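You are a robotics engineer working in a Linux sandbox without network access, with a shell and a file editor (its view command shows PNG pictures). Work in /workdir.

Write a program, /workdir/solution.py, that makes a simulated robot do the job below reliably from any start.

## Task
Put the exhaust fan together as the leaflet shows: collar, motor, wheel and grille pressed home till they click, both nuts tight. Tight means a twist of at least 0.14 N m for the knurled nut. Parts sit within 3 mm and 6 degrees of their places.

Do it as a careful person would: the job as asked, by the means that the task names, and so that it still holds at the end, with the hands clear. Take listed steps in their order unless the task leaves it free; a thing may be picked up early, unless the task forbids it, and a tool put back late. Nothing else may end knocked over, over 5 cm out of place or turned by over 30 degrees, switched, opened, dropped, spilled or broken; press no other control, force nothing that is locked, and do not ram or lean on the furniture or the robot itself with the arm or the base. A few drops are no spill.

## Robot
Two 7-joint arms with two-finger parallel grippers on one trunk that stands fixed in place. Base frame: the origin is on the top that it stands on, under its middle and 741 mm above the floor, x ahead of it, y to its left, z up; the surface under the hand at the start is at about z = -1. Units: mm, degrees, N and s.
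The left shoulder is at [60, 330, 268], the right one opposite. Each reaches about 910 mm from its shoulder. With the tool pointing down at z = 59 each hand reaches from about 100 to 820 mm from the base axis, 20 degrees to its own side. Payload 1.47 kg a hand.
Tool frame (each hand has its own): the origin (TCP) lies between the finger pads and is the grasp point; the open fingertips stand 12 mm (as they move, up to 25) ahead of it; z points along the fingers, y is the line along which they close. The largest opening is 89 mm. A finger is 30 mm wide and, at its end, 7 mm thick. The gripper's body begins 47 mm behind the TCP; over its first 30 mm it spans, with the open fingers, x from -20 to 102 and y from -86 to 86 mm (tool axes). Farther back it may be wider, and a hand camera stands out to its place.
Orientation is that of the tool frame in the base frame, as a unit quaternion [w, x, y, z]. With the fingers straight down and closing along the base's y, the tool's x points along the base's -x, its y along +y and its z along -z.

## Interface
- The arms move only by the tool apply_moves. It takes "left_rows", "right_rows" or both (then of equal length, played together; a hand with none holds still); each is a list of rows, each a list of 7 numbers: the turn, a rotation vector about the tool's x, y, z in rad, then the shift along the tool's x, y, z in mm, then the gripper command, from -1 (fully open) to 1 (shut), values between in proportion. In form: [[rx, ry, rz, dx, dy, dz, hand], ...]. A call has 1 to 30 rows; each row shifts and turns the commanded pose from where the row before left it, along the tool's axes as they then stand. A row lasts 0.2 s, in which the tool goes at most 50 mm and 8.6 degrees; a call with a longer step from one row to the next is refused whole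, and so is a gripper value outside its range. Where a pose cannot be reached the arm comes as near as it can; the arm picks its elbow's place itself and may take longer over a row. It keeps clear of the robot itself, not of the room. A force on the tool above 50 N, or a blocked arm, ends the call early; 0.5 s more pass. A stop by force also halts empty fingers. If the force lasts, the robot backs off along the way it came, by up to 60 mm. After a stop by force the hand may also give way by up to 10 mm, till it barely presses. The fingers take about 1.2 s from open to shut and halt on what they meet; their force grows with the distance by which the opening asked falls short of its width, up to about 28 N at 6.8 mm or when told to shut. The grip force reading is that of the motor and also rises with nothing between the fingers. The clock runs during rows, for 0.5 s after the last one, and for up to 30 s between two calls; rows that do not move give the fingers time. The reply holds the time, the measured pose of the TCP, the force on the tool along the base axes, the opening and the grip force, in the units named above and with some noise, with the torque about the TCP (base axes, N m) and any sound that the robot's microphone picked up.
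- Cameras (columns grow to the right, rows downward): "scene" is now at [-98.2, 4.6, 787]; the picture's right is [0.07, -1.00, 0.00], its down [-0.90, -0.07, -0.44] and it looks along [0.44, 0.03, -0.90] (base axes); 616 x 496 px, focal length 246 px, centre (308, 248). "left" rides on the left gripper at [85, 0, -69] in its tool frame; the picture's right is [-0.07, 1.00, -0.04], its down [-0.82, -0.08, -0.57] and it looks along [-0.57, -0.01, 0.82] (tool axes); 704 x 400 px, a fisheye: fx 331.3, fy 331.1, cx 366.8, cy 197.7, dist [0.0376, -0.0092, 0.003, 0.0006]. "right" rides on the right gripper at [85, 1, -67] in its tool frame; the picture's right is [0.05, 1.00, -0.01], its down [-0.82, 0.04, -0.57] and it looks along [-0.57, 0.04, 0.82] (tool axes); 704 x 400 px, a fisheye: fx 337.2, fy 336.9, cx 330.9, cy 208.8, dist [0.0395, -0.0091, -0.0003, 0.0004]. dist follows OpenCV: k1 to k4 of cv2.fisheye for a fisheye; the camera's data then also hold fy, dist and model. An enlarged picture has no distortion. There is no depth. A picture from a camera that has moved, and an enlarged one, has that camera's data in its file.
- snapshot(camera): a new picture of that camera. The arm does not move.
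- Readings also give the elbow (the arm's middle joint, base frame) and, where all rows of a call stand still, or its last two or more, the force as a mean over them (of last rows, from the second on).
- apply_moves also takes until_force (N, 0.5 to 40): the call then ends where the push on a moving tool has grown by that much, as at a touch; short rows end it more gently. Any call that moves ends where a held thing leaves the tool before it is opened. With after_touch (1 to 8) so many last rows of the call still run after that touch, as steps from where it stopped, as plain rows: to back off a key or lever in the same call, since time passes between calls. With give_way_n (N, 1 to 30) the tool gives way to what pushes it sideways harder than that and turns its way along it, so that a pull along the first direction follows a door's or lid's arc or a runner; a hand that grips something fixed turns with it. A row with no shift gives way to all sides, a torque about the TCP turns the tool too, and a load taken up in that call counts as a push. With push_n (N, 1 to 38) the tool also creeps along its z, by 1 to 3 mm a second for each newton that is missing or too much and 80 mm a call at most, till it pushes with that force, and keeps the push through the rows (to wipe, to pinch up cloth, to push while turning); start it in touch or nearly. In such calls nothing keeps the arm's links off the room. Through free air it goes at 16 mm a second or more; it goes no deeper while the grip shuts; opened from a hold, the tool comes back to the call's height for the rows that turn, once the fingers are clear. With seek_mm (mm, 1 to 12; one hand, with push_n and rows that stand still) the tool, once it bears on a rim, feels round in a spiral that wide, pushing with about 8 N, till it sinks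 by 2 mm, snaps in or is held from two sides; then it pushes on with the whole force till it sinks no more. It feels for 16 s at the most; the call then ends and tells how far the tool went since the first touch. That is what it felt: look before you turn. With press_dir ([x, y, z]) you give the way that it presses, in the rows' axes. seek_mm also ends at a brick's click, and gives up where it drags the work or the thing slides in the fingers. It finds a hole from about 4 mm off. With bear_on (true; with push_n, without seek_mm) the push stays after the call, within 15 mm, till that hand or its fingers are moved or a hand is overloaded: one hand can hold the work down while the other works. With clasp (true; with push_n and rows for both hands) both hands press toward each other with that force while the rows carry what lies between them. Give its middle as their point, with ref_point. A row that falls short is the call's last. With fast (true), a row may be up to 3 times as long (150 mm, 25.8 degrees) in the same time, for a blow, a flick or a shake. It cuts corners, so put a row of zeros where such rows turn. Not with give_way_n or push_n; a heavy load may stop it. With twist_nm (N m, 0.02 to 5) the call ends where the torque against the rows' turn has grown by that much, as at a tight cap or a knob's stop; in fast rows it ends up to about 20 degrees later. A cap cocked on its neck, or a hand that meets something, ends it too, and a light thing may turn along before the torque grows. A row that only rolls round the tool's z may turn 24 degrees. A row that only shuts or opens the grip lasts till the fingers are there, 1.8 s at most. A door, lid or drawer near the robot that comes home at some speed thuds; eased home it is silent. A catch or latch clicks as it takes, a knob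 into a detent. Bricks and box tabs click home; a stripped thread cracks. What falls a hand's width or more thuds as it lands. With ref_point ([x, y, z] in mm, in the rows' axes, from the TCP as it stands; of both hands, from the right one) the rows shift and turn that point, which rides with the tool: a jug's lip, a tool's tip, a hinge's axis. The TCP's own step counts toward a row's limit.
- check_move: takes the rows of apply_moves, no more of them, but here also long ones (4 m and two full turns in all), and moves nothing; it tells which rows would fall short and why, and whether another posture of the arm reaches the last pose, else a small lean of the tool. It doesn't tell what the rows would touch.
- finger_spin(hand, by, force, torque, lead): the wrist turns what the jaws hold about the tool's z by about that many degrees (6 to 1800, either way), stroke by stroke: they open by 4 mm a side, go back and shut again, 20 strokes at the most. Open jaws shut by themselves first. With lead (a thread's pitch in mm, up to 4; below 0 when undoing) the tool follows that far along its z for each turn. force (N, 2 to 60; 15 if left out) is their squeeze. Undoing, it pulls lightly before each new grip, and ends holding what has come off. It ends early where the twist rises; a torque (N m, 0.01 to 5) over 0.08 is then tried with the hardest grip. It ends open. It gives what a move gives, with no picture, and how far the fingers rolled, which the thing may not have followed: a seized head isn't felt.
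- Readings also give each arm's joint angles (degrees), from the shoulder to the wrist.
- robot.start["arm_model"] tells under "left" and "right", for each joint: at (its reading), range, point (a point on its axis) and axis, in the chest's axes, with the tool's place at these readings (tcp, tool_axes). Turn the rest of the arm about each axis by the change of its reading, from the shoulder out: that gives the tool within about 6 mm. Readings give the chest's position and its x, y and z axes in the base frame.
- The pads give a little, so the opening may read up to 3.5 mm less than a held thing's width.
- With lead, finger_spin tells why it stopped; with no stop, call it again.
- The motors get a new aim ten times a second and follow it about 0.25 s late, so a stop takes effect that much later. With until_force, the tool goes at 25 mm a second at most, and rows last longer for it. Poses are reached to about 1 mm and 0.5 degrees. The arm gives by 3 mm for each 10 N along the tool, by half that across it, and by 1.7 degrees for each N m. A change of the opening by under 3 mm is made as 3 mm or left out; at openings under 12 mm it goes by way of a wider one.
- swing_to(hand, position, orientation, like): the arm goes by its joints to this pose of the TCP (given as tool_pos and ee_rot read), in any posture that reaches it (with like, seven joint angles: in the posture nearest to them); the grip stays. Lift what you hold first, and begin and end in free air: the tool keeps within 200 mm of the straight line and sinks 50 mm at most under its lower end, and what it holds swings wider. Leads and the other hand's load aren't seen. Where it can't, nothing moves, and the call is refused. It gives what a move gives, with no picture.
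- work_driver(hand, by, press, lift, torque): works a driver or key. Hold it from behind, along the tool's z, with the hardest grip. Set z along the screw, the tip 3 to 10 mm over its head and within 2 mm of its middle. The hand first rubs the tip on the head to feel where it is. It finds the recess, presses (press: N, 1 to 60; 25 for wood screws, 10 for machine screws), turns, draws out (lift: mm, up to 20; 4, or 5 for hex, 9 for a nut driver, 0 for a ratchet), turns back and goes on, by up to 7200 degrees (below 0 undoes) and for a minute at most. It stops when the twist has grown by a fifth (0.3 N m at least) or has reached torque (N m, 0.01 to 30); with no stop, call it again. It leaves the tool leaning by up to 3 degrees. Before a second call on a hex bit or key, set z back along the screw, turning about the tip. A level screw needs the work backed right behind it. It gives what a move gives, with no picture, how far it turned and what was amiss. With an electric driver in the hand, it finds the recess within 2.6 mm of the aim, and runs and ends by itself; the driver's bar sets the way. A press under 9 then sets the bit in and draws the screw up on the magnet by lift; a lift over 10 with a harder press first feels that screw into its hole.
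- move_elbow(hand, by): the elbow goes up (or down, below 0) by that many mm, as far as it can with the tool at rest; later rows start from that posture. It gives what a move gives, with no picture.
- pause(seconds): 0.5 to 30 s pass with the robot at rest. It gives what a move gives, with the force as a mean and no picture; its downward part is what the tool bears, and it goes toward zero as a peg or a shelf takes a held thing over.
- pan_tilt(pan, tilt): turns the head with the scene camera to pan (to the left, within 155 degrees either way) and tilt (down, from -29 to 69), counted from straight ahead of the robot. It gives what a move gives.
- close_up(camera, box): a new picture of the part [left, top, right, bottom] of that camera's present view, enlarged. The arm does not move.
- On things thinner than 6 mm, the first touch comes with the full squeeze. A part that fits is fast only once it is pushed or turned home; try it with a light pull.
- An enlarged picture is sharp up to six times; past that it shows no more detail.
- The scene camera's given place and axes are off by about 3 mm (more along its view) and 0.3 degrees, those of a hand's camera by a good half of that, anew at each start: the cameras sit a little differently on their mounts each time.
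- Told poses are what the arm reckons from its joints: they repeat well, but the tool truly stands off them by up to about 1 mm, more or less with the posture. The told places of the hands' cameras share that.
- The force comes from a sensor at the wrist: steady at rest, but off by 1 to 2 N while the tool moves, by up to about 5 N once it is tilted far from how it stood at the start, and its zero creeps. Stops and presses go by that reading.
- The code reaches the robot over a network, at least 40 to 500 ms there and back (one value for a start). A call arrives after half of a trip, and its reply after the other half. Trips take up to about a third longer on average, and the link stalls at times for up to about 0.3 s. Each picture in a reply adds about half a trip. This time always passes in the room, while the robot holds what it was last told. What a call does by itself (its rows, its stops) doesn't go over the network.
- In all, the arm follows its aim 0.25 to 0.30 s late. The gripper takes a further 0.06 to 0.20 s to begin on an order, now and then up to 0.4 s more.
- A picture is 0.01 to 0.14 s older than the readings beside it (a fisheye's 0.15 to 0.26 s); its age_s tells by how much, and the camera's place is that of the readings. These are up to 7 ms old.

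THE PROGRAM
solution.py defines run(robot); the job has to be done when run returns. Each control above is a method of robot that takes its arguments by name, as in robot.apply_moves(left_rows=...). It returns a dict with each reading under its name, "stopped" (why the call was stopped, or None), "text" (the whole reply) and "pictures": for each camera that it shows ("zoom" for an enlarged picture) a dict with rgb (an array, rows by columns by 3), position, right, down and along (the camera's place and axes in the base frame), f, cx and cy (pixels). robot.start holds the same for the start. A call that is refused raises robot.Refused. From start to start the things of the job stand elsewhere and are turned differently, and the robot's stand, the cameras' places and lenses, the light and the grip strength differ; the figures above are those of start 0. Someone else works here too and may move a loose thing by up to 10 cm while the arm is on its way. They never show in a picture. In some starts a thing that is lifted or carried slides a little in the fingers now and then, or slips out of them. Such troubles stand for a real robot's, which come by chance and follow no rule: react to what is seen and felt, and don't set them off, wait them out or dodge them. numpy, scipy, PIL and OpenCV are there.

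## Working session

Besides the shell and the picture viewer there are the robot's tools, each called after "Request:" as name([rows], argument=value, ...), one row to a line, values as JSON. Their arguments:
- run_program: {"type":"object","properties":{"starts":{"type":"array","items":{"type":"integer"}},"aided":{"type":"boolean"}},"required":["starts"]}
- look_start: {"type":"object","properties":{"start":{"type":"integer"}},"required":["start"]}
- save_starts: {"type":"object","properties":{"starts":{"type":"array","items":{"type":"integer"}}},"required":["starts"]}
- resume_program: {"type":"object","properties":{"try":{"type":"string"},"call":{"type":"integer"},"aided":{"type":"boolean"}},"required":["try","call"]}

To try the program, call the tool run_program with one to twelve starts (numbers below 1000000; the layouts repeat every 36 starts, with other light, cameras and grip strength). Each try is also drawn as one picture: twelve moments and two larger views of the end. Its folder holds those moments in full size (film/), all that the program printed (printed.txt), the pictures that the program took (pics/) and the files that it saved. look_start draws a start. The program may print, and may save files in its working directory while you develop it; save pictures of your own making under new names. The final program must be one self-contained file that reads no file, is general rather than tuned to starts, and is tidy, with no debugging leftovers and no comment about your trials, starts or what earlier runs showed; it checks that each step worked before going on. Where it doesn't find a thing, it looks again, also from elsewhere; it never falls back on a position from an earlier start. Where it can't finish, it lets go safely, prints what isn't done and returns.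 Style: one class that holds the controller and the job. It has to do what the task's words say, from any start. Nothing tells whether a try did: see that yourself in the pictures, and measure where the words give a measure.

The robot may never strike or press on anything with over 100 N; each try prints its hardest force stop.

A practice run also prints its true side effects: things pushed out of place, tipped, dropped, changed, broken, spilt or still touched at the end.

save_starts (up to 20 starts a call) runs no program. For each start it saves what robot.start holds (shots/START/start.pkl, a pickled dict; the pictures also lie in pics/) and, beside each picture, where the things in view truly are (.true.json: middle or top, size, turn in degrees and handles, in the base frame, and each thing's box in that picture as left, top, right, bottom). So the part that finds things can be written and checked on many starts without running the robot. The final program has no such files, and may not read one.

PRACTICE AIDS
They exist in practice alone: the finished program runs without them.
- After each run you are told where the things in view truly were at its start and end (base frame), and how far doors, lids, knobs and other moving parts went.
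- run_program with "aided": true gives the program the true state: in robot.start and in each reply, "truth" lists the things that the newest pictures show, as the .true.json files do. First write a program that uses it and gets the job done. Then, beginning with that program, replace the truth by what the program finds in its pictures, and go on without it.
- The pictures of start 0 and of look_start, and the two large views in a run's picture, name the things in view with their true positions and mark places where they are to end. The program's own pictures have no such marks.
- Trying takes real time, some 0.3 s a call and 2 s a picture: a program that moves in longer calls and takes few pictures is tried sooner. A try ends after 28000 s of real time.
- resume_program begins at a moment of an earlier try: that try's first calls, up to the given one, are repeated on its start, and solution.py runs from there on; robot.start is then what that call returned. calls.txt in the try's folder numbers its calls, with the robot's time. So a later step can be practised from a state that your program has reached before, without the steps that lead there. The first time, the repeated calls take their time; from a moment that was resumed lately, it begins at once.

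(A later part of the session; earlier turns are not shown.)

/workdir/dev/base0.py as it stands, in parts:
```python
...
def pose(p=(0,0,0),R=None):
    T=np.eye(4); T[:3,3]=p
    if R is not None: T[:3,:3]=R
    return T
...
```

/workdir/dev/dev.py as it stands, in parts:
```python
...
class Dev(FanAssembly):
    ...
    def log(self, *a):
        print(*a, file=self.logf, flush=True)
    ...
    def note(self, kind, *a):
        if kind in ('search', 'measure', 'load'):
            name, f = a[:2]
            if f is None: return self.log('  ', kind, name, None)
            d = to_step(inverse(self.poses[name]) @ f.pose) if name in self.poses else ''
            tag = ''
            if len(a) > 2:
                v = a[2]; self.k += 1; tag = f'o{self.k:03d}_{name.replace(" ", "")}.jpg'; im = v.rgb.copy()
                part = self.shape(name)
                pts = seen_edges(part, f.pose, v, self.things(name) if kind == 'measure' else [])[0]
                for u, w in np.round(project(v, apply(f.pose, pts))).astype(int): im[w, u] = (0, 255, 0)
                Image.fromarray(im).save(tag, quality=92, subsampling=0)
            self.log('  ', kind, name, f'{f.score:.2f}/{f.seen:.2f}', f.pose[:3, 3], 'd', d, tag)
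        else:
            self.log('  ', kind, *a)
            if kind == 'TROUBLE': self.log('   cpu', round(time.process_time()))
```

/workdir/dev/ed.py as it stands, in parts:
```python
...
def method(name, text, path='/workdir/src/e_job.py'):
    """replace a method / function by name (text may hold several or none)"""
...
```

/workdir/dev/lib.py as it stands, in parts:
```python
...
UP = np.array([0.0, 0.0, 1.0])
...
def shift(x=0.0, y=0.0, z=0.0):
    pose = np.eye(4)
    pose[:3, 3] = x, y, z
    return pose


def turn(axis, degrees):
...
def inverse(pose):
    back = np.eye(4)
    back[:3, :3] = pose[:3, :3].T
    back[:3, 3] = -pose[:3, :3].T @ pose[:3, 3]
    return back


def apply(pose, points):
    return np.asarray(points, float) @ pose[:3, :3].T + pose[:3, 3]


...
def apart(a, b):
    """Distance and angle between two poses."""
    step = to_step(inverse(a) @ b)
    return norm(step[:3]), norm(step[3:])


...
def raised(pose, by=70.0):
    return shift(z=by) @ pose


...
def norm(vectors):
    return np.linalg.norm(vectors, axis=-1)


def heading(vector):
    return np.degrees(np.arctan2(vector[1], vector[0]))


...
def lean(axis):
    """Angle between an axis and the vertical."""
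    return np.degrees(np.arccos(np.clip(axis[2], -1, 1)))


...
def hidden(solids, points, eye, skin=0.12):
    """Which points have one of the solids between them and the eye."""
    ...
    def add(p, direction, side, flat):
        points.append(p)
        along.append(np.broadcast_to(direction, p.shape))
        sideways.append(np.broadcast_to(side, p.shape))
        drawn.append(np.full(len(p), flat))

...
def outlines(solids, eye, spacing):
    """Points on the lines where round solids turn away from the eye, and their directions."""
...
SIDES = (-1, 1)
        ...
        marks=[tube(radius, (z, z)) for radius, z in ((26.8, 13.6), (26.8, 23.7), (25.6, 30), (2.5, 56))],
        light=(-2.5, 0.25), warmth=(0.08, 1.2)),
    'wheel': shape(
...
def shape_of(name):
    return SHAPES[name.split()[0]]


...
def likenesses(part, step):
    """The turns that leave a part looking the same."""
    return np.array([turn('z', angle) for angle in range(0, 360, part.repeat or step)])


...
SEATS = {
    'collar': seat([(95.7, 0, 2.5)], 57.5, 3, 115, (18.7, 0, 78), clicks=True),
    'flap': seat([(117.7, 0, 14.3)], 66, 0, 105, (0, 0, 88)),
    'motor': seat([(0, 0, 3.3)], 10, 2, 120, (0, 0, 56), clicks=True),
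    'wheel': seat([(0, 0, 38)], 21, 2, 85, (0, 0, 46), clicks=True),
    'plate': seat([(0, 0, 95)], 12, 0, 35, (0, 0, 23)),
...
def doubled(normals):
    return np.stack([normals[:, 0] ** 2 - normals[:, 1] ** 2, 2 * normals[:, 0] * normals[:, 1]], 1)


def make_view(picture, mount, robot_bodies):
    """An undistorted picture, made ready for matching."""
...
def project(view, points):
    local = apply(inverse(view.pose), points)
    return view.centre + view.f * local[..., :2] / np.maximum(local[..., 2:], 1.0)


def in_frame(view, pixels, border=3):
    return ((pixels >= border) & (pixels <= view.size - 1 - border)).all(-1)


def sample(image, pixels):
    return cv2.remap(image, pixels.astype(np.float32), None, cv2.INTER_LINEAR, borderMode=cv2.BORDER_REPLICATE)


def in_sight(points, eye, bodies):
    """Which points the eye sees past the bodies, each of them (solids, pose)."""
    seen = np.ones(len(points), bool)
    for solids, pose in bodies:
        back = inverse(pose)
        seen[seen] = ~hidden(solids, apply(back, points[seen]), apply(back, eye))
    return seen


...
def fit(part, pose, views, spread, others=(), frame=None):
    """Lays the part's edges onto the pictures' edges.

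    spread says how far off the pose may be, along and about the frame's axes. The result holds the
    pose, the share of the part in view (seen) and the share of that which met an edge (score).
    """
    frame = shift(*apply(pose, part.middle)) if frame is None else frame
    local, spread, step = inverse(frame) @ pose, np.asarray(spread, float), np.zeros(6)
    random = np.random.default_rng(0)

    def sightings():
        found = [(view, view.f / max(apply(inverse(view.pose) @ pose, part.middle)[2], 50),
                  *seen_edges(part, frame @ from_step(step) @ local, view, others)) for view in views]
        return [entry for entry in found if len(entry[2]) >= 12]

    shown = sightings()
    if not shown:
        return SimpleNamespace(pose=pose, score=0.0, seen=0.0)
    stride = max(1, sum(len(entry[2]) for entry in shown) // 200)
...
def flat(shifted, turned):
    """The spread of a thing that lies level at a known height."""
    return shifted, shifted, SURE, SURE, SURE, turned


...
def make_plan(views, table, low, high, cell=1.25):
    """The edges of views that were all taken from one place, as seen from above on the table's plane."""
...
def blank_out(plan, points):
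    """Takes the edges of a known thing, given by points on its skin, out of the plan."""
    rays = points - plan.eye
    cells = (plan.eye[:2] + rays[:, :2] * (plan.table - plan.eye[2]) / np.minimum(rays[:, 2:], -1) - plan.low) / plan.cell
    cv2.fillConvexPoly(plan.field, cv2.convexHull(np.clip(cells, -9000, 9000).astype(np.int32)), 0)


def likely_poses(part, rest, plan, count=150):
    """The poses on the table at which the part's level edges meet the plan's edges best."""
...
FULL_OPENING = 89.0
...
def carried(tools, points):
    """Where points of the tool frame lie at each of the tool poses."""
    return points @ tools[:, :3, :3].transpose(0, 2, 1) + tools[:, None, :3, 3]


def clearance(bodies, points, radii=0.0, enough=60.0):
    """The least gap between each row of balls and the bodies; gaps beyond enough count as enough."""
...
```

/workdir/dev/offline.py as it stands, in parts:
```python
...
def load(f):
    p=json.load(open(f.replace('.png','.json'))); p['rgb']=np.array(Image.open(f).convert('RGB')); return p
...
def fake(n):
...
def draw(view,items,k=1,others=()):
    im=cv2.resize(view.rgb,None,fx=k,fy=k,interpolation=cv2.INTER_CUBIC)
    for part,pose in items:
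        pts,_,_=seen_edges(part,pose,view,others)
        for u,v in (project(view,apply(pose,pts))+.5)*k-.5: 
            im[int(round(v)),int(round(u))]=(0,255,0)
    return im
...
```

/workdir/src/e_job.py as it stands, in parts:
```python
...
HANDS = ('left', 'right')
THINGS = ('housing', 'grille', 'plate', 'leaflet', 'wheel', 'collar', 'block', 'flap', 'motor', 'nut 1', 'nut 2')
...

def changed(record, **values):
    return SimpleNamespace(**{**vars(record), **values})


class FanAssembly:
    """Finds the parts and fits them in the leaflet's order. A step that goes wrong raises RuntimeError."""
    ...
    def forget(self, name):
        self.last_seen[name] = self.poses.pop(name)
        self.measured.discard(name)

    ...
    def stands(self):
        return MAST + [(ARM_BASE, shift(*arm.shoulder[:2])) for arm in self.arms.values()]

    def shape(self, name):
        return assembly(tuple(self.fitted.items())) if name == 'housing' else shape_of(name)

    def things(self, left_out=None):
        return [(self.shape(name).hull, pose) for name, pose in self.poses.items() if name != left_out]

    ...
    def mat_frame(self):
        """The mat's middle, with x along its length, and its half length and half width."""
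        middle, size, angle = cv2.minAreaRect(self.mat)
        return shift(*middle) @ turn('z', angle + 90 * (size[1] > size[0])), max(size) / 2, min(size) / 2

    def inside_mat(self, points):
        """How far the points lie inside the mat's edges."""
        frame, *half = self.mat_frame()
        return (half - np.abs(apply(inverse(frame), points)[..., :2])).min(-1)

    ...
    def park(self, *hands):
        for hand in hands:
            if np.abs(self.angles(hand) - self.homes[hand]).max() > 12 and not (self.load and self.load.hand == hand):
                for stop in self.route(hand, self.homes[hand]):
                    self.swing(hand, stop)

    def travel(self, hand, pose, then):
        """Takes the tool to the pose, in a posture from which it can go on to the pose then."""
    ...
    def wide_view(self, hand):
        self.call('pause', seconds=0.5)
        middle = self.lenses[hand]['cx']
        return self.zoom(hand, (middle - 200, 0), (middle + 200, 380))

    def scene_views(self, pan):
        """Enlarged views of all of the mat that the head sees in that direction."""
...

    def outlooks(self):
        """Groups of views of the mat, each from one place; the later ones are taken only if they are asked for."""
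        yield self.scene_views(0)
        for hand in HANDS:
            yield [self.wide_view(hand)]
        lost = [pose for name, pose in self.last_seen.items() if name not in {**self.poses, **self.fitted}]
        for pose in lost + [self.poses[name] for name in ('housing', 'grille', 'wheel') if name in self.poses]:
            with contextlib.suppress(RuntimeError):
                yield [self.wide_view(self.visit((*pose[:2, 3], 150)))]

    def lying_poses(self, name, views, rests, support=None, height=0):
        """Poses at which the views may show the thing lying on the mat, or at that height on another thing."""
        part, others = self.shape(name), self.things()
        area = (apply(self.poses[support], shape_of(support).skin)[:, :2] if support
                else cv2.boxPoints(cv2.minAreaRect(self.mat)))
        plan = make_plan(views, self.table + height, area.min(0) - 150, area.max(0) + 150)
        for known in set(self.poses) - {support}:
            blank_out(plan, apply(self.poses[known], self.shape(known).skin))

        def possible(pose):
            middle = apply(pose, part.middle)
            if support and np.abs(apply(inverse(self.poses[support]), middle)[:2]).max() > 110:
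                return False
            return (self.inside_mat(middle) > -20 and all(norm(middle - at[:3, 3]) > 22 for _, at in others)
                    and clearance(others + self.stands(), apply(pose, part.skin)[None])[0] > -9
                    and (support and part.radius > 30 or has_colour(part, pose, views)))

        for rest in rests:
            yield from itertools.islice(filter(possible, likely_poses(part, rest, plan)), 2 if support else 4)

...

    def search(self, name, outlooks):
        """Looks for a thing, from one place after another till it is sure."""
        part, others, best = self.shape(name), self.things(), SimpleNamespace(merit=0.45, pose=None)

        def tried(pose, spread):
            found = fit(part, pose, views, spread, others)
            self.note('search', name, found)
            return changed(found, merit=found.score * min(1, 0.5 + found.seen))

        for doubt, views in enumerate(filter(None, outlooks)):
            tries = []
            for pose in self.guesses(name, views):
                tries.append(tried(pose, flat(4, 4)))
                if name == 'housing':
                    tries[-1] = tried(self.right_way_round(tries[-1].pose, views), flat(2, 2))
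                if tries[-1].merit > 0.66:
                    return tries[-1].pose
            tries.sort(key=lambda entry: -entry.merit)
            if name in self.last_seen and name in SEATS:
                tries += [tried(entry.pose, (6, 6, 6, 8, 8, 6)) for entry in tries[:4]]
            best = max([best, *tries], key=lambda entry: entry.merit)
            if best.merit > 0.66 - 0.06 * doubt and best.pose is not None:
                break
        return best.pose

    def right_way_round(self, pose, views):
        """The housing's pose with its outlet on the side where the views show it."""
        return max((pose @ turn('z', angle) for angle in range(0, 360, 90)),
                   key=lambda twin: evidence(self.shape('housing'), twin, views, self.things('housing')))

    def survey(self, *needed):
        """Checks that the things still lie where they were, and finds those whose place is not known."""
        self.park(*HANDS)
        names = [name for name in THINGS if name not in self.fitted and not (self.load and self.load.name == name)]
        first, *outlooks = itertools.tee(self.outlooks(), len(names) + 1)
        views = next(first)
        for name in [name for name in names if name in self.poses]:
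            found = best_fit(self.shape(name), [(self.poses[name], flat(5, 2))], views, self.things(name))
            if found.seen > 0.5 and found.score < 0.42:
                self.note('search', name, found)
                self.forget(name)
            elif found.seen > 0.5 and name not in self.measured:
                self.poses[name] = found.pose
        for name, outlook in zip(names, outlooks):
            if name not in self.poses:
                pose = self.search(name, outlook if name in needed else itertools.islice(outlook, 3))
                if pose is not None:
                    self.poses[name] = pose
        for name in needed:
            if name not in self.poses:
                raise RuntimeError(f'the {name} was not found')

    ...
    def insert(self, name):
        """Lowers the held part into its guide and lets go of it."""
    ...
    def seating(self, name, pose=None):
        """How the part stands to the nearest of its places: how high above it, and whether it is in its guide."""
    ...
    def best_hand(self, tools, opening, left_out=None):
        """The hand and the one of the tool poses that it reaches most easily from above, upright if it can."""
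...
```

```bash
cd /workdir && cat > dev/cases.py <<'E'
from dev.offline import *
def unslim(v):
    P=v['pose']; pic=dict(rgb=v['rgb'],position=P[:3,3],right=P[:3,0],down=P[:3,1],along=P[:3,2],f=v['f'],cx=v['centre'][0]+.5,cy=v['centre'][1]+.5)
    return make_view(pic,np.eye(4),v['robot'])
def case(f,views=True):
    c=SimpleNamespace(**pickle.load(open(f,'rb')))
    if views: c.groups=[[unslim(v) for v in g] for g in c.groups]
    T=[t for tr in c.truth for t in (tr if isinstance(tr,list) else sum([v for v in tr.values() if isinstance(v,list)],[])) if TN.get(t['name'])==c.name.split()[0]]
    c.true=[np.array(t['centre']) for t in T]; c.T=T
    return c
FILES=sorted(glob.glob('/workdir/runs/*/case_*.pkl'))
E
python3 - <<'E'
from dev.cases import *
ims=[]
for i,f in enumerate(FILES):
    c=case(f,False)
    if i==0: print(c.T[:1])
    p=min(c.true,key=lambda p:norm(p-c.last_seen[c.name][:3,3])) if c.true else c.last_seen[c.name][:3,3]*[1,1,0]
    vs=[SimpleNamespace(**v) for g in c.groups[::-1] for v in g]
    for v in vs:
        u=project(v,p)
        if (u>30).all() and (u<np.array(v.rgb.shape[1::-1])-30).all(): break
    s=int(220*v.f/norm(v.pose[:3,3]-p))
    im=cv2.resize(cv2.getRectSubPix(v.rgb,(s,s),tuple(map(float,u))),(210,210),interpolation=cv2.INTER_AREA)
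    cv2.putText(im,f'{i} {c.name}',(3,14),0,.5,(0,255,0),1); ims.append(im)
ims+=[ims[0]*0]*(-len(ims)%7)
Image.fromarray(np.vstack([np.hstack(ims[i:i+7]) for i in range(0,len(ims),7)])).save('v/a.png')
E
```

```text
[{'name': 'duct collar', 'centre': [224.0, -95.0, 33.0], 'size': [68.0, 90.0, 100.0], 'yaw': -142.0, 'tilt': 90, 'foot_top_z': [-1.0, 67.0]}]
```

View /workdir/v/a.png

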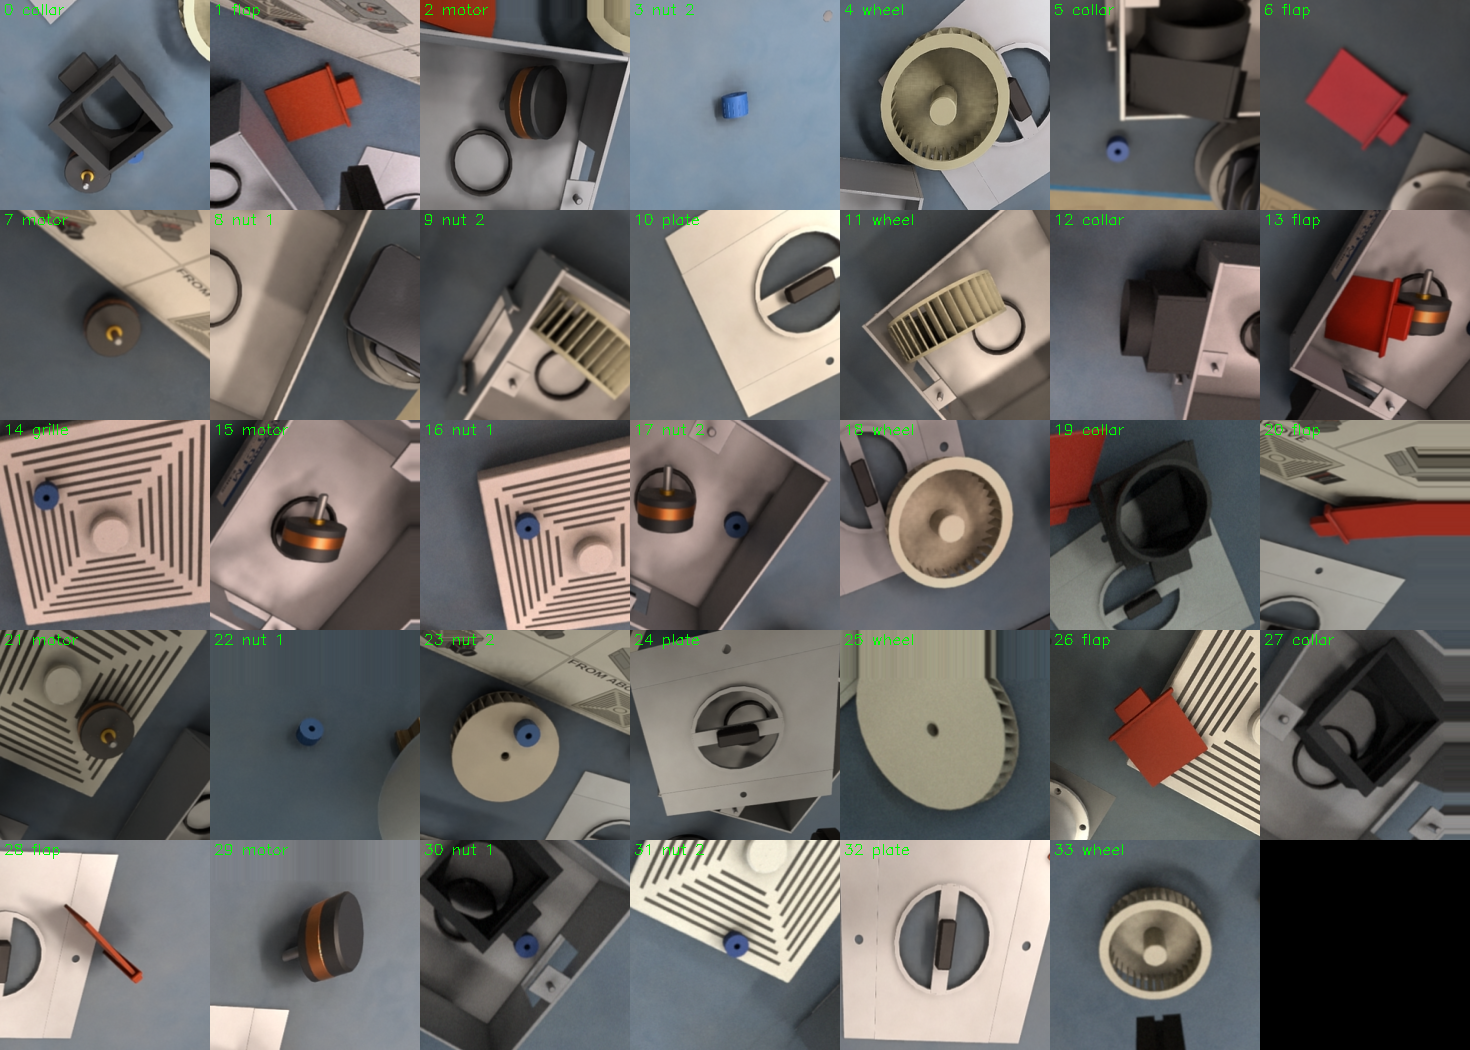

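```bash
cd /workdir && python3 - <<'E'
from dev.ed import *
method('tones','''
def tones(view):
    """Log brightness and log red-to-blue ratio of each pixel, counted from those of the blue mat."""
    if not hasattr(view, 'tones'):
        logs = np.log(cv2.blur(view.rgb, (3, 3)).astype(np.float32) + 10)
        both = np.dstack([logs.mean(2), logs[..., 0] - logs[..., 2]])
        some = both[::8, ::8].reshape(-1, 2)
        view.tones = both - np.median(some[some[:, 1] <= np.percentile(some[:, 1], 20)], axis=0)
    return view.tones


def coloured(part, values):
    light, warmth = np.moveaxis(values, -1, 0)
    return (part.light[0] < light) & (light < part.light[1]) & (part.warmth[0] < warmth) & (warmth < part.warmth[1])
''',V)
method('has_colour','''
def colour_share(part, pose, views, others=()):
    """How much of the part's face has the part's colour in the views."""
    middle = apply(pose, part.middle)
    points, values = middle + 0.85 * (apply(pose, part.skin) - middle), [np.zeros((0, 2))]
    for view in views:
        shown = points[in_frame(view, project(view, points))]
        shown = shown[in_sight(shown, view.pose[:3, 3], others and len(shown) and [*view.robot, *others] or ())]
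        if len(shown):
            values.append(sample(tones(view), project(view, shown)[None])[0])
    values = np.concatenate(values)
    return coloured(part, values).sum() / max(len(values), 10)
''',V)
s=open(V).read()
s+='''

CELLS = 12


@functools.cache
def aspects(name):
    """Turns of a part from all sides, each with the pattern of edges that it then shows to an eye on the z axis."""
    part, turns, patterns = shape_of(name), [], []
    rolls = np.array([turn('z', roll) for roll in range(0, 360, 12)])
    for slant in range(0, 181, 12):
        for spin in np.linspace(0, part.repeat, int(part.repeat / 13 * np.sin(np.radians(slant))) + 1, endpoint=False):
            facing = turn('y', slant) @ turn('z', spin) @ shift(*-part.middle)
            points, along = facing_edges(part, apply(inverse(facing), (0, 0, 550)))
            placed, ways = carried(rolls @ facing, points), carried(rolls @ facing, along + part.middle)[..., :2]
            cells = np.round(placed[..., :2] / (1 - placed[..., 2:] / 550) / part.radius * (CELLS - 1)).astype(int) + CELLS
            pattern = np.zeros((len(rolls), 2 * CELLS + 1, 2 * CELLS + 1, 2), np.float32)
            np.add.at(pattern, (np.arange(len(rolls))[:, None], cells[..., 1], cells[..., 0]),
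                      doubled(ways[..., ::-1]) / (norm(ways)[..., None] + 0.05))
            turns.append(rolls @ facing)
            patterns.append(pattern.reshape(len(rolls), -1) / norm(pattern.reshape(len(rolls), -1))[:, None])
    return np.concatenate(turns), np.concatenate(patterns)


def tumbled_poses(name, view, middles):
    """Poses of any turn near the given middles, with how well the view's edges around the part's colour bear them out."""
    part, eye = shape_of(name), view.pose[:3, 3]
    middles = middles[in_frame(view, project(view, middles))]
    if not len(middles):
        return []
    scale, cell = view.f / np.median(norm(middles - eye)), part.radius / (CELLS - 1)

    def disc(diameter):
        return cv2.getStructuringElement(cv2.MORPH_ELLIPSE, (2 * int(diameter * scale / 2) + 1,) * 2)

    mask = cv2.morphologyEx(coloured(part, tones(view)).astype(np.uint8), cv2.MORPH_OPEN, disc(0 if name == 'grille' else 6))
    cover = cv2.blur(mask.astype(np.float32), disc(part.radius).shape)
    middles = middles[cover[tuple(project(view, middles).astype(int).T[::-1])] > 0.3]
    middles = middles[in_sight(middles, eye, view.robot)]
    field = cv2.GaussianBlur(view.field * cv2.dilate(mask, disc(5))[..., None], (0, 0), 0.7 * cell * scale)
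    ticks = cell * np.arange(-CELLS, CELLS + 1)
    grid, (turns, patterns), found = np.stack(np.meshgrid(ticks, ticks, [0.0]), -1).reshape(-1, 3), aspects(name), []
    for first in range(0, len(middles), 500):
        frames = np.tile(np.eye(4), (len(middles[first:first + 500]), 1, 1))
        frames[:, :3, 3] = middles[first:first + 500]
        toward = unit(eye - frames[:, :3, 3])
        right = unit(view.pose[:3, 0] - toward * (toward @ view.pose[:3, 0])[:, None])
        frames[:, :3, :3] = np.stack([right, np.cross(toward, right), toward], -1)
        merits = sample(field, project(view, carried(frames, grid))).reshape(len(frames), -1) @ patterns.T
        found += zip(merits.max(1), frames @ turns[merits.argmax(1)], frames)
    return found
'''
open(V,'w').write(s)
sub(V,"np.stack([normals[:, 0] ** 2 - normals[:, 1] ** 2, 2 * normals[:, 0] * normals[:, 1]], 1)","np.stack([normals[..., 0] ** 2 - normals[..., 1] ** 2, 2 * normals[..., 0] * normals[..., 1]], -1)")
method('seen_edges','''
def facing_edges(part, eye):
    """The edge points and directions that the part turns to an eye, which is given in the part's frame."""
    rims, rims_along = outlines(part.solids, eye, part.spacing)
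    points, along = np.r_[part.points, rims], np.r_[part.along, rims_along]
    facing = ~hidden(part.solids, points, eye) & (norm(np.cross(along, eye - points)) > 0.15 * norm(eye - points))
    return points[facing], along[facing]


def seen_edges(part, pose, view, others):
    """The part's edge points and directions that the view can show, and their share of those facing it."""
    points, along = facing_edges(part, apply(inverse(pose), view.pose[:3, 3]))
    placed = apply(pose, points)
    seen = in_frame(view, project(view, placed))
    seen[seen] = in_sight(placed[seen], view.pose[:3, 3], [*view.robot, *others])
    return points[seen], along[seen], seen.mean()
''',V)
sub(V,'''    for solids, pose in bodies:
        back = inverse(pose)
        seen[seen]''','''    for solids, pose in bodies if len(points) else ():
        back = inverse(pose)
        seen[seen]''')
sub(V,"others and len(shown) and [*view.robot, *others] or ()","others and [*view.robot, *others]")
sub(V,'''    random = np.random.default_rng(0)
''','''    random = np.random.default_rng(0)
    views = [view for view in views if in_frame(view, project(view, apply(pose, part.skin))).any()]
''')
sub(G,'''def heading(vector):''','''def unit(vectors):
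    return vectors / norm(vectors)[..., None]


def heading(vector):''')
E
cat > dev/t8.py <<'E'
from dev.cases import *
ims=[]
for i,f in enumerate(FILES):
    if sys.argv[1:] and str(i) not in sys.argv[1:]: continue
    c=case(f); name=c.name; part=shape_of(name); t0=time.time()
    j=FanAssembly.__new__(FanAssembly); j.mat=c.mat; j.poses=c.poses; j.fitted={}; others=j.things()
    views=sum(c.groups,[]); cands=[]
    ticks=np.arange(-1000,1000,part.radius/8); spots=np.stack(np.meshgrid(ticks,ticks,[c.table]),-1).reshape(-1,3); spots=spots[j.inside_mat(spots)>0]
    for g in c.groups:
        for v in g:
            h=v.pose[2,3]-c.table
            for z in h-np.geomspace(h-20,h-110,int(np.log((h-20)/(h-110))/.14)+2) if h<600 else [45]:
                cands+=tumbled_poses(name,v,spots+[0,0,z])
    t1=time.time()
    cands.sort(key=lambda e:-e[0]); kept=[]; res=[]
    for m,p,fr in cands[:3000]:
        if any(norm(apply(p,part.middle)-apply(q,part.middle))<0.5*part.radius+15 and (min(apart(p@t,q)[1] for t in likenesses(part,90)) if part.repeat else lean((inverse(q)@p)[:3,2]))<30 for q in kept): continue
        kept.append(p)
        r=fit(part,p,views,(3,3,12,6,6,5),others,frame=fr); r.col=colour_share(part,r.pose,views,others); r.m=m; r.k=len(kept)
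        r.gap=min(clearance(others,apply(r.pose,part.skin)[None])[0],apply(r.pose,part.skin)[:,2].min()-c.table)
        r.err=min([norm(apply(r.pose,part.middle)-t) for t in c.true]+[999]); res.append(r)
        if len(kept)>=10: break
    res.sort(key=lambda r:-r.score*min(1,.5+r.seen)*min(1,r.col+.25))
    print(i,name,f'{t1-t0:.0f}+{time.time()-t1:.0f}s',*[f'| #{r.k} s{r.score:.2f} c{r.col:.2f} g{r.gap:.0f} e{r.err:.0f}' for r in res[:3]],flush=True)
    r=res[0]; p=apply(r.pose,part.middle); v=max(views,key=lambda v:len(seen_edges(part,r.pose,v,others)[0])); s=int(3*part.radius*v.f/norm(v.pose[:3,3]-p))
    im=cv2.resize(cv2.getRectSubPix(draw(v,[(part,r.pose)],1,others),(s,s),tuple(map(float,project(v,p)))),(200,200),interpolation=cv2.INTER_AREA)
    cv2.putText(im,f'{i} {r.score:.2f}',(3,14),0,.5,(255,255,0),1); ims.append(im)
ims+=[ims[0]*0]*(-len(ims)%7)
Image.fromarray(np.vstack([np.hstack(ims[i:i+7]) for i in range(0,len(ims),7)])).save('v/a.png')
E
export OMP_NUM_THREADS=2; timeout 575 python3 -m dev.t8
```

```text
0 collar 3+3s | #1 s0.66 c1.00 g-3 e5 | #10 s0.43 c1.00 g-5 e14 | #5 s0.24 c1.00 g-10 e18
1 flap 1+1s | #1 s0.64 c0.99 g-2 e2 | #8 s0.56 c0.93 g-2 e19 | #5 s0.38 c0.74 g-8 e38
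2 motor 2+1s | #8 s0.54 c0.58 g-24 e64 | #1 s0.55 c0.53 g-28 e81 | #2 s0.46 c0.58 g-27 e88
3 nut 2 1+1s | #4 s0.75 c1.00 g4 e4 | #9 s0.74 c1.00 g4 e4 | #8 s0.48 c0.77 g-3 e5
4 wheel 1+1s | #10 s0.70 c0.97 g-35 e542 | #9 s0.56 c1.00 g-19 e560 | #6 s0.43 c1.00 g-19 e532
5 collar 1+2s | #1 s0.62 c0.92 g-1 e999 | #2 s0.54 c0.90 g-1 e999 | #3 s0.47 c0.62 g-56 e999
6 flap 0+1s | #1 s0.63 c1.00 g1 e2 | #5 s0.58 c0.93 g-5 e747 | #3 s0.53 c0.91 g11 e25
7 motor 1+2s | #2 s0.64 c0.92 g-23 e999 | #1 s0.62 c0.93 g4 e999 | #9 s0.38 c0.51 g-11 e999
8 nut 1 1+1s | #1 s0.78 c1.00 g3 e999 | #3 s0.78 c1.00 g4 e999 | #10 s0.78 c1.00 g3 e999
9 nut 2 1+1s | #1 s0.80 c0.96 g1 e999 | #8 s0.79 c0.96 g1 e999 | #7 s0.78 c0.83 g2 e999
10 plate 1+1s | #4 s0.76 c1.00 g-19 e999 | #7 s0.72 c1.00 g-17 e999 | #1 s0.44 c1.00 g-36 e999
11 wheel 1+1s | #3 s0.68 c0.88 g-37 e278 | #8 s0.45 c1.00 g-9 e295 | #1 s0.43 c1.00 g-19 e327
12 collar 1+2s | #3 s0.39 c0.54 g-49 e205 | #1 s0.31 c0.60 g-44 e216 | #7 s0.19 c0.75 g-45 e241
13 flap 0+1s | #1 s0.48 c0.98 g0 e7 | #4 s0.43 c0.69 g-50 e49 | #10 s0.41 c0.61 g60 e378
14 grille 1+4s | #1 s0.76 c0.95 g-2 e2 | #4 s0.47 c0.94 g-7 e15 | #5 s0.39 c0.88 g-35 e16
15 motor 1+2s | #2 s0.41 c0.76 g-26 e32 | #4 s0.37 c0.83 g-19 e26 | #10 s0.33 c0.77 g-5 e89
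16 nut 1 1+1s | #3 s0.92 c1.00 g16 e35 | #4 s0.73 c0.73 g29 e220 | #2 s0.56 c0.87 g-1 e2
17 nut 2 0+1s | #1 s0.87 c0.91 g1 e1 | #4 s0.87 c0.92 g1 e1 | #6 s0.72 c0.91 g-1 e3
18 wheel 1+1s | #3 s0.65 c1.00 g-19 e600 | #10 s0.55 c0.99 g1 e1 | #9 s0.53 c0.95 g-19 e728
19 collar 1+3s | #2 s0.43 c0.98 g1 e7 | #1 s0.42 c0.98 g-1 e26 | #3 s0.36 c0.98 g-4 e16
20 flap 1+2s | #7 s0.24 c0.48 g40 e603 | #9 s0.30 c0.34 g9 e738 | #1 s0.24 c0.47 g33 e618
21 motor 3+2s | #8 s0.51 c0.90 g1 e2 | #6 s0.44 c0.60 g-26 e236 | #10 s0.37 c0.91 g-11 e292
22 nut 1 1+1s | #8 s0.78 c0.99 g29 e993 | #7 s0.71 c0.98 g30 e980 | #3 s0.63 c0.60 g-0 e6
23 nut 2 1+1s | #6 s0.64 c0.78 g43 e3 | #3 s0.64 c0.79 g43 e3 | #1 s0.63 c0.79 g43 e3
24 plate 1+2s | #3 s0.64 c0.97 g-75 e298 | #8 s0.58 c0.99 g-39 e270 | #9 s0.49 c0.82 g-19 e243
25 wheel 1+2s | #1 s0.45 c0.96 g-37 e375 | #2 s0.38 c0.82 g-35 e388 | #10 s0.35 c0.98 g-30 e361
26 flap 0+2s | #2 s0.68 c1.00 g-1 e0 | #1 s0.67 c1.00 g-2 e1 | #4 s0.52 c0.99 g-19 e10
27 collar 1+2s | #2 s0.56 c0.74 g-44 e305 | #6 s0.36 c0.97 g-1 e21 | #1 s0.39 c0.58 g21 e264
28 flap 1+1s | #6 s0.45 c0.67 g35 e555 | #1 s0.39 c0.66 g57 e672 | #10 s0.38 c0.67 g60 e539
29 motor 2+2s | #1 s0.66 c0.92 g1 e1 | #6 s0.29 c0.98 g60 e731 | #2 s0.39 c0.42 g33 e770
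30 nut 1 1+1s | #6 s0.75 c0.98 g33 e610 | #8 s0.75 c0.99 g31 e742 | #10 s0.73 c0.98 g32 e610
31 nut 2 1+1s | #4 s0.77 c0.98 g32 e611 | #7 s0.76 c1.00 g31 e497 | #6 s0.75 c0.99 g31 e497
32 plate 1+1s | #3 s0.64 c0.98 g-104 e593 | #1 s0.50 c0.97 g-65 e615 | #5 s0.48 c0.97 g-40 e612
33 wheel 1+2s | #10 s0.48 c1.00 g-59 e217 | #2 s0.43 c1.00 g-19 e253 | #4 s0.36 c1.00 g-19 e241
```

```bash
cd /workdir && python3 - <<'E'
from dev.ed import *
sub(B,"light=(-2.5, 0.25), warmth=(0.08, 1.2))","light=(-2.5, 0.5), warmth=(0.05, 2.5))")
method('visit','''
    def visit(self, point, distance=130):
        """Brings a hand's camera over the point, and tells which hand that is."""
        best = self.best_hand([shift(*point) @ turn('z', yaw) @ turn('y', 180 + tilt) @ shift(0.4 * distance - 50, 0, -distance)
                               for yaw in range(0, 360, 30) for tilt in (0, -25, 25, -50, 50)], FULL_OPENING)
        self.travel(best.hand, best.tool, then=best.tool)
        return best.hand
''')
method('outlooks','''
    def outlooks(self):
        """Groups of views of the mat, each from one place; the later ones are taken only if they are asked for."""
        yield self.scene_views(0)
        for hand in HANDS:
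            yield [self.wide_view(hand)]
''')
method('lying_poses','')
method('guesses','''
    def gap(self, name, pose):
        """How far a thing at that pose would be from the table and all else; negative where there is no room for it."""
        part = shape_of(name)
        taken = [apply(at, shape_of(known).middle) for known, at in self.poses.items() if known not in ('housing', 'block')]
        taken += [apply(self.poses['housing'], place + shape_of(known).middle)
                  for known, place in self.fitted.items() if 'housing' in self.poses and shape_of(known) is part]
        if any(norm(apply(pose, part.middle) - middle) < 18 for middle in taken):
            return -np.inf
        skin = apply(pose, part.skin)
        return min(clearance(self.things() + self.stands(), skin[None])[0], skin[:, 2].min() - self.table)

    def guesses(self, name, views):
        """Poses at which the views may show the thing lying on the mat."""
        part = self.shape(name)
        if name == 'flap' and 'block' in self.poses:
            yield raised(self.poses['block'], 8)
        corners = cv2.boxPoints(cv2.minAreaRect(self.mat))
        plan = make_plan(views, self.table, corners.min(0) - 150, corners.max(0) + 150)
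        for known, pose in self.poses.items():
            blank_out(plan, apply(pose, self.shape(known).skin))
        for rest in part.rests if name in self.last_seen else [part.rests[name in ('collar', 'leaflet', 'flap')]]:
            yield from itertools.islice((pose for pose in likely_poses(part, rest, plan)
                                         if self.inside_mat(apply(pose, part.middle)) > -20 and self.gap(name, pose) > -9
                                         and colour_share(part, pose, views) > 0.45), 4)
''')
method('search','''
    def search(self, name, outlooks):
        """Looks for a thing on the mat, from one place after another till it is sure; gives its best match."""
        part, others, best = self.shape(name), self.things(), SimpleNamespace(merit=0.0)
        for views in filter(None, outlooks):
            for pose in self.guesses(name, views):
                found = fit(part, pose, views, flat(4, 4), others)
                if name == 'housing':
                    found = fit(part, self.right_way_round(found.pose, views), views, flat(2, 2), others)
                self.note('search', name, found)
                best = max(best, changed(found, merit=found.score * min(1, 0.5 + found.seen)), key=merit)
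                if best.merit > 0.66:
                    return best
        return best

    def tumbled_guesses(self, name, views, spot, reach):
        """Poses of any turn, around the spot, at which the views may show the part; each with a frame that faces the eye."""
        part, found, given = shape_of(name), [], []
        ticks = np.arange(-reach, reach, part.radius / 8)
        grid = np.stack(np.meshgrid(spot[0] + ticks, spot[1] + ticks, [self.table]), -1).reshape(-1, 3)
        for view in views:
            for height in (45,) if view.pose[2, 3] > 600 else (15, 60, 105):
                found += tumbled_poses(name, view, grid[self.inside_mat(grid) > 0] + height * UP)
        for _, pose, frame in sorted(found, key=lambda entry: -entry[0])[:1500]:
            marks = apply(pose, part.middle + part.radius * np.array([(0, 0, 0), (0, 0, 1), (part.repeat == 360, 0, 0)]))
            if all(norm(marks - before).max() > 0.5 * part.radius + 15 for before in given) and self.gap(name, pose) > -24:
                given.append(marks)
                yield pose, frame

    def match_closely(self, name, views, spot):
        """The best match for a part that may lie anyhow around the spot, in a hand's views from two sides."""
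        part, others, best = shape_of(name), self.things(), SimpleNamespace(merit=0.0)
        seated = [(raised(self.seating(name, self.last_seen[name]).pose, 2), None)] if name in self.last_seen else []
        for pose, frame in itertools.chain(seated, itertools.islice(self.tumbled_guesses(name, views, spot, 230), 16)):
            found = fit(part, pose, views, (3, 3, 12, 7, 7, 5), others, frame)
            if found.score > 0.3:
                found = max(found, fit(part, found.pose, views, (2, 2, 4, 6, 6, 4), others), key=lambda entry: entry.score)
            if -5 < self.gap(name, found.pose) < 9:
                self.note('search', name, found)
                found.merit = found.score * min(1, 0.5 + found.seen, 0.25 + colour_share(part, found.pose, views, others))
                best = max(best, found, key=merit)
            if best.merit > 0.72:
                break
        return best

    def search_closely(self, name, spots):
        """Looks for a part around one spot after another; gives its best match."""
        visited, best = [], SimpleNamespace(merit=0.0)
        while spots and len(visited) < 8 and best.merit < 0.62 - 0.02 * len(visited):
            spot = np.array([*spots.pop(0)[:2], self.table + 40])
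            if all(norm(spot - before) > 90 for before in visited):
                visited.append(spot)
                with contextlib.suppress(RuntimeError):
                    views = [self.wide_view(self.visit(spot + (0, 55 * s, 0), 300)) for s in SIDES]
                    best = max(best, self.match_closely(name, views, spot), key=merit)
                if best.merit > 0.4:
                    spots.insert(0, apply(best.pose, shape_of(name).middle))
        return best

    def find(self, name, outlooks, needed):
        """Finds a thing: from afar and, if it is a part that is needed now and that leaves doubt, from close by."""
        best, middle = self.search(name, outlooks), shape_of(name).middle
        spots = [apply(self.last_seen[name], middle)] if name in self.last_seen else []
        if best.merit > 0.4:
            spots.append(apply(best.pose, middle))
        refuted = len(spots) == 2 and norm(spots[0] - spots[1]) < 20
        if needed and name in SEATS and (refuted or best.merit < (0.66 if name in self.last_seen else 0.45)):
            housing = self.poses['housing'][:3, 3]
            glimpses = itertools.islice(self.tumbled_guesses(name, self.scene_views(self.pan), housing, 800), 3)
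            rounds = apply(self.mat_frame()[0], [(x, y, 0) for x in (-450, -150, 150, 450) for y in (-270, 0, 270)])
            best = self.search_closely(name, [*spots, *(frame[:3, 3] for _, frame in glimpses), housing,
                                              *np.random.default_rng().permutation(rounds)])
        if best.merit > 0.45:
            self.poses[name] = best.pose
        elif needed:
            raise RuntimeError(f'the {name} was not found')
''')
method('survey','''
    def survey(self, *needed):
        """Checks that the things still lie where they were, and finds those whose place is not known."""
        self.park(*HANDS)
        names = [name for name in THINGS if name not in self.fitted and not (self.load and self.load.name == name)]
        first, *outlooks = itertools.tee(self.outlooks(), len(names) + 1)
        views = next(first)
        for name in [name for name in names if name in self.poses]:
            found = fit(self.shape(name), self.poses[name], views, flat(5, 2), self.things(name))
            if found.seen > 0.5 and found.score < 0.42:
                self.note('search', name, found)
                self.forget(name)
            elif found.seen > 0.5 and name not in self.measured:
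                self.poses[name] = found.pose
        for name, outlook in zip(sorted(names, key=lambda name: name in needed and name in SEATS), outlooks):
            if name not in self.poses:
                self.find(name, outlook, name in needed)
''')
sub(J,'''def changed(record''','''def merit(match):
    return match.merit


def changed(record''')
E
cat > dev/t8.py <<'E'
from dev.cases import *
ims=[]
for i,f in enumerate(FILES):
    if sys.argv[1:] and str(i) not in sys.argv[1:]: continue
    c=case(f); name=c.name; part=shape_of(name); t0=time.time()
    j=fake(0)[0]; j.mat=c.mat; j.poses=c.poses; j.table=c.table; j.last_seen=c.last_seen; others=j.things()
    views=sum(c.groups[1:],[]); spot=apply(c.last_seen[name],part.middle)
    err=lambda p: min([norm(apply(p,part.middle)-t) for t in c.true]+[999])
    a=j.search(name,c.groups[:1]); r=j.match_closely(name,views,spot)
    gl=[round(err(p)) for p,_ in itertools.islice(j.tumbled_guesses(name,c.groups[0],spot,800),3)]
    print(i,name,f'{time.time()-t0:.0f}s flat {a.merit:.2f}',a.merit and round(err(a.pose)),f'close {r.merit:.2f}',r.merit and round(err(r.pose)),'glimpse',gl,'inview',[int(any(in_frame(v,project(v,t)) for t in c.true)) for v in views],flush=True)
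    if not r.merit: continue
    p=apply(r.pose,part.middle); v=max(views,key=lambda v:len(seen_edges(part,r.pose,v,others)[0])); s=int(3*part.radius*v.f/norm(v.pose[:3,3]-p))
    im=cv2.resize(cv2.getRectSubPix(draw(v,[(part,r.pose)],1,others),(s,s),tuple(map(float,project(v,p)))),(200,200),interpolation=cv2.INTER_AREA)
    cv2.putText(im,f'{i} {r.score:.2f}',(3,14),0,.5,(255,255,0),1); ims.append(im)
ims+=[ims[0]*0]*(-len(ims)%7)
Image.fromarray(np.vstack([np.hstack(ims[i:i+7]) for i in range(0,len(ims),7)])).save('v/a.png')
E
export OMP_NUM_THREADS=2; timeout 575 python3 -m dev.t8
```

```text
Traceback (most recent call last):
  File "/workdir/dev/t8.py", line 6, in <module>
    j=fake(0)[0]; j.mat=c.mat; j.poses=c.poses; j.table=c.table; j.last_seen=c.last_seen; others=j.things()
      ~~~~^^^
  File "/workdir/dev/offline.py", line 26, in fake
    job.mat=mat_points(make_view(st['pictures']['scene'],np.eye(4),[]))
            ~~~~~~~~~~^^^^^^^^^^^^^^^^^^^^^^^^^^^^^^^^^^^^^^^^^^^^^^^^^
  File "/workdir/dev/lib.py", line 596, in mat_points
    light, warmth = (t.reshape(shown.shape) for t in tones(sample(cv2.blur(view.rgb, (3, 3)), pixels)))
                                                     ~~~~~^^^^^^^^^^^^^^^^^^^^^^^^^^^^^^^^^^^^^^^^^^^^
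  File "/workdir/dev/lib.py", line 565, in tones
    logs = np.log(cv2.blur(view.rgb, (3, 3)).astype(np.float32) + 10)
                           ^^^^^^^^
AttributeError: 'numpy.ndarray' object has no attribute 'rgb'
```

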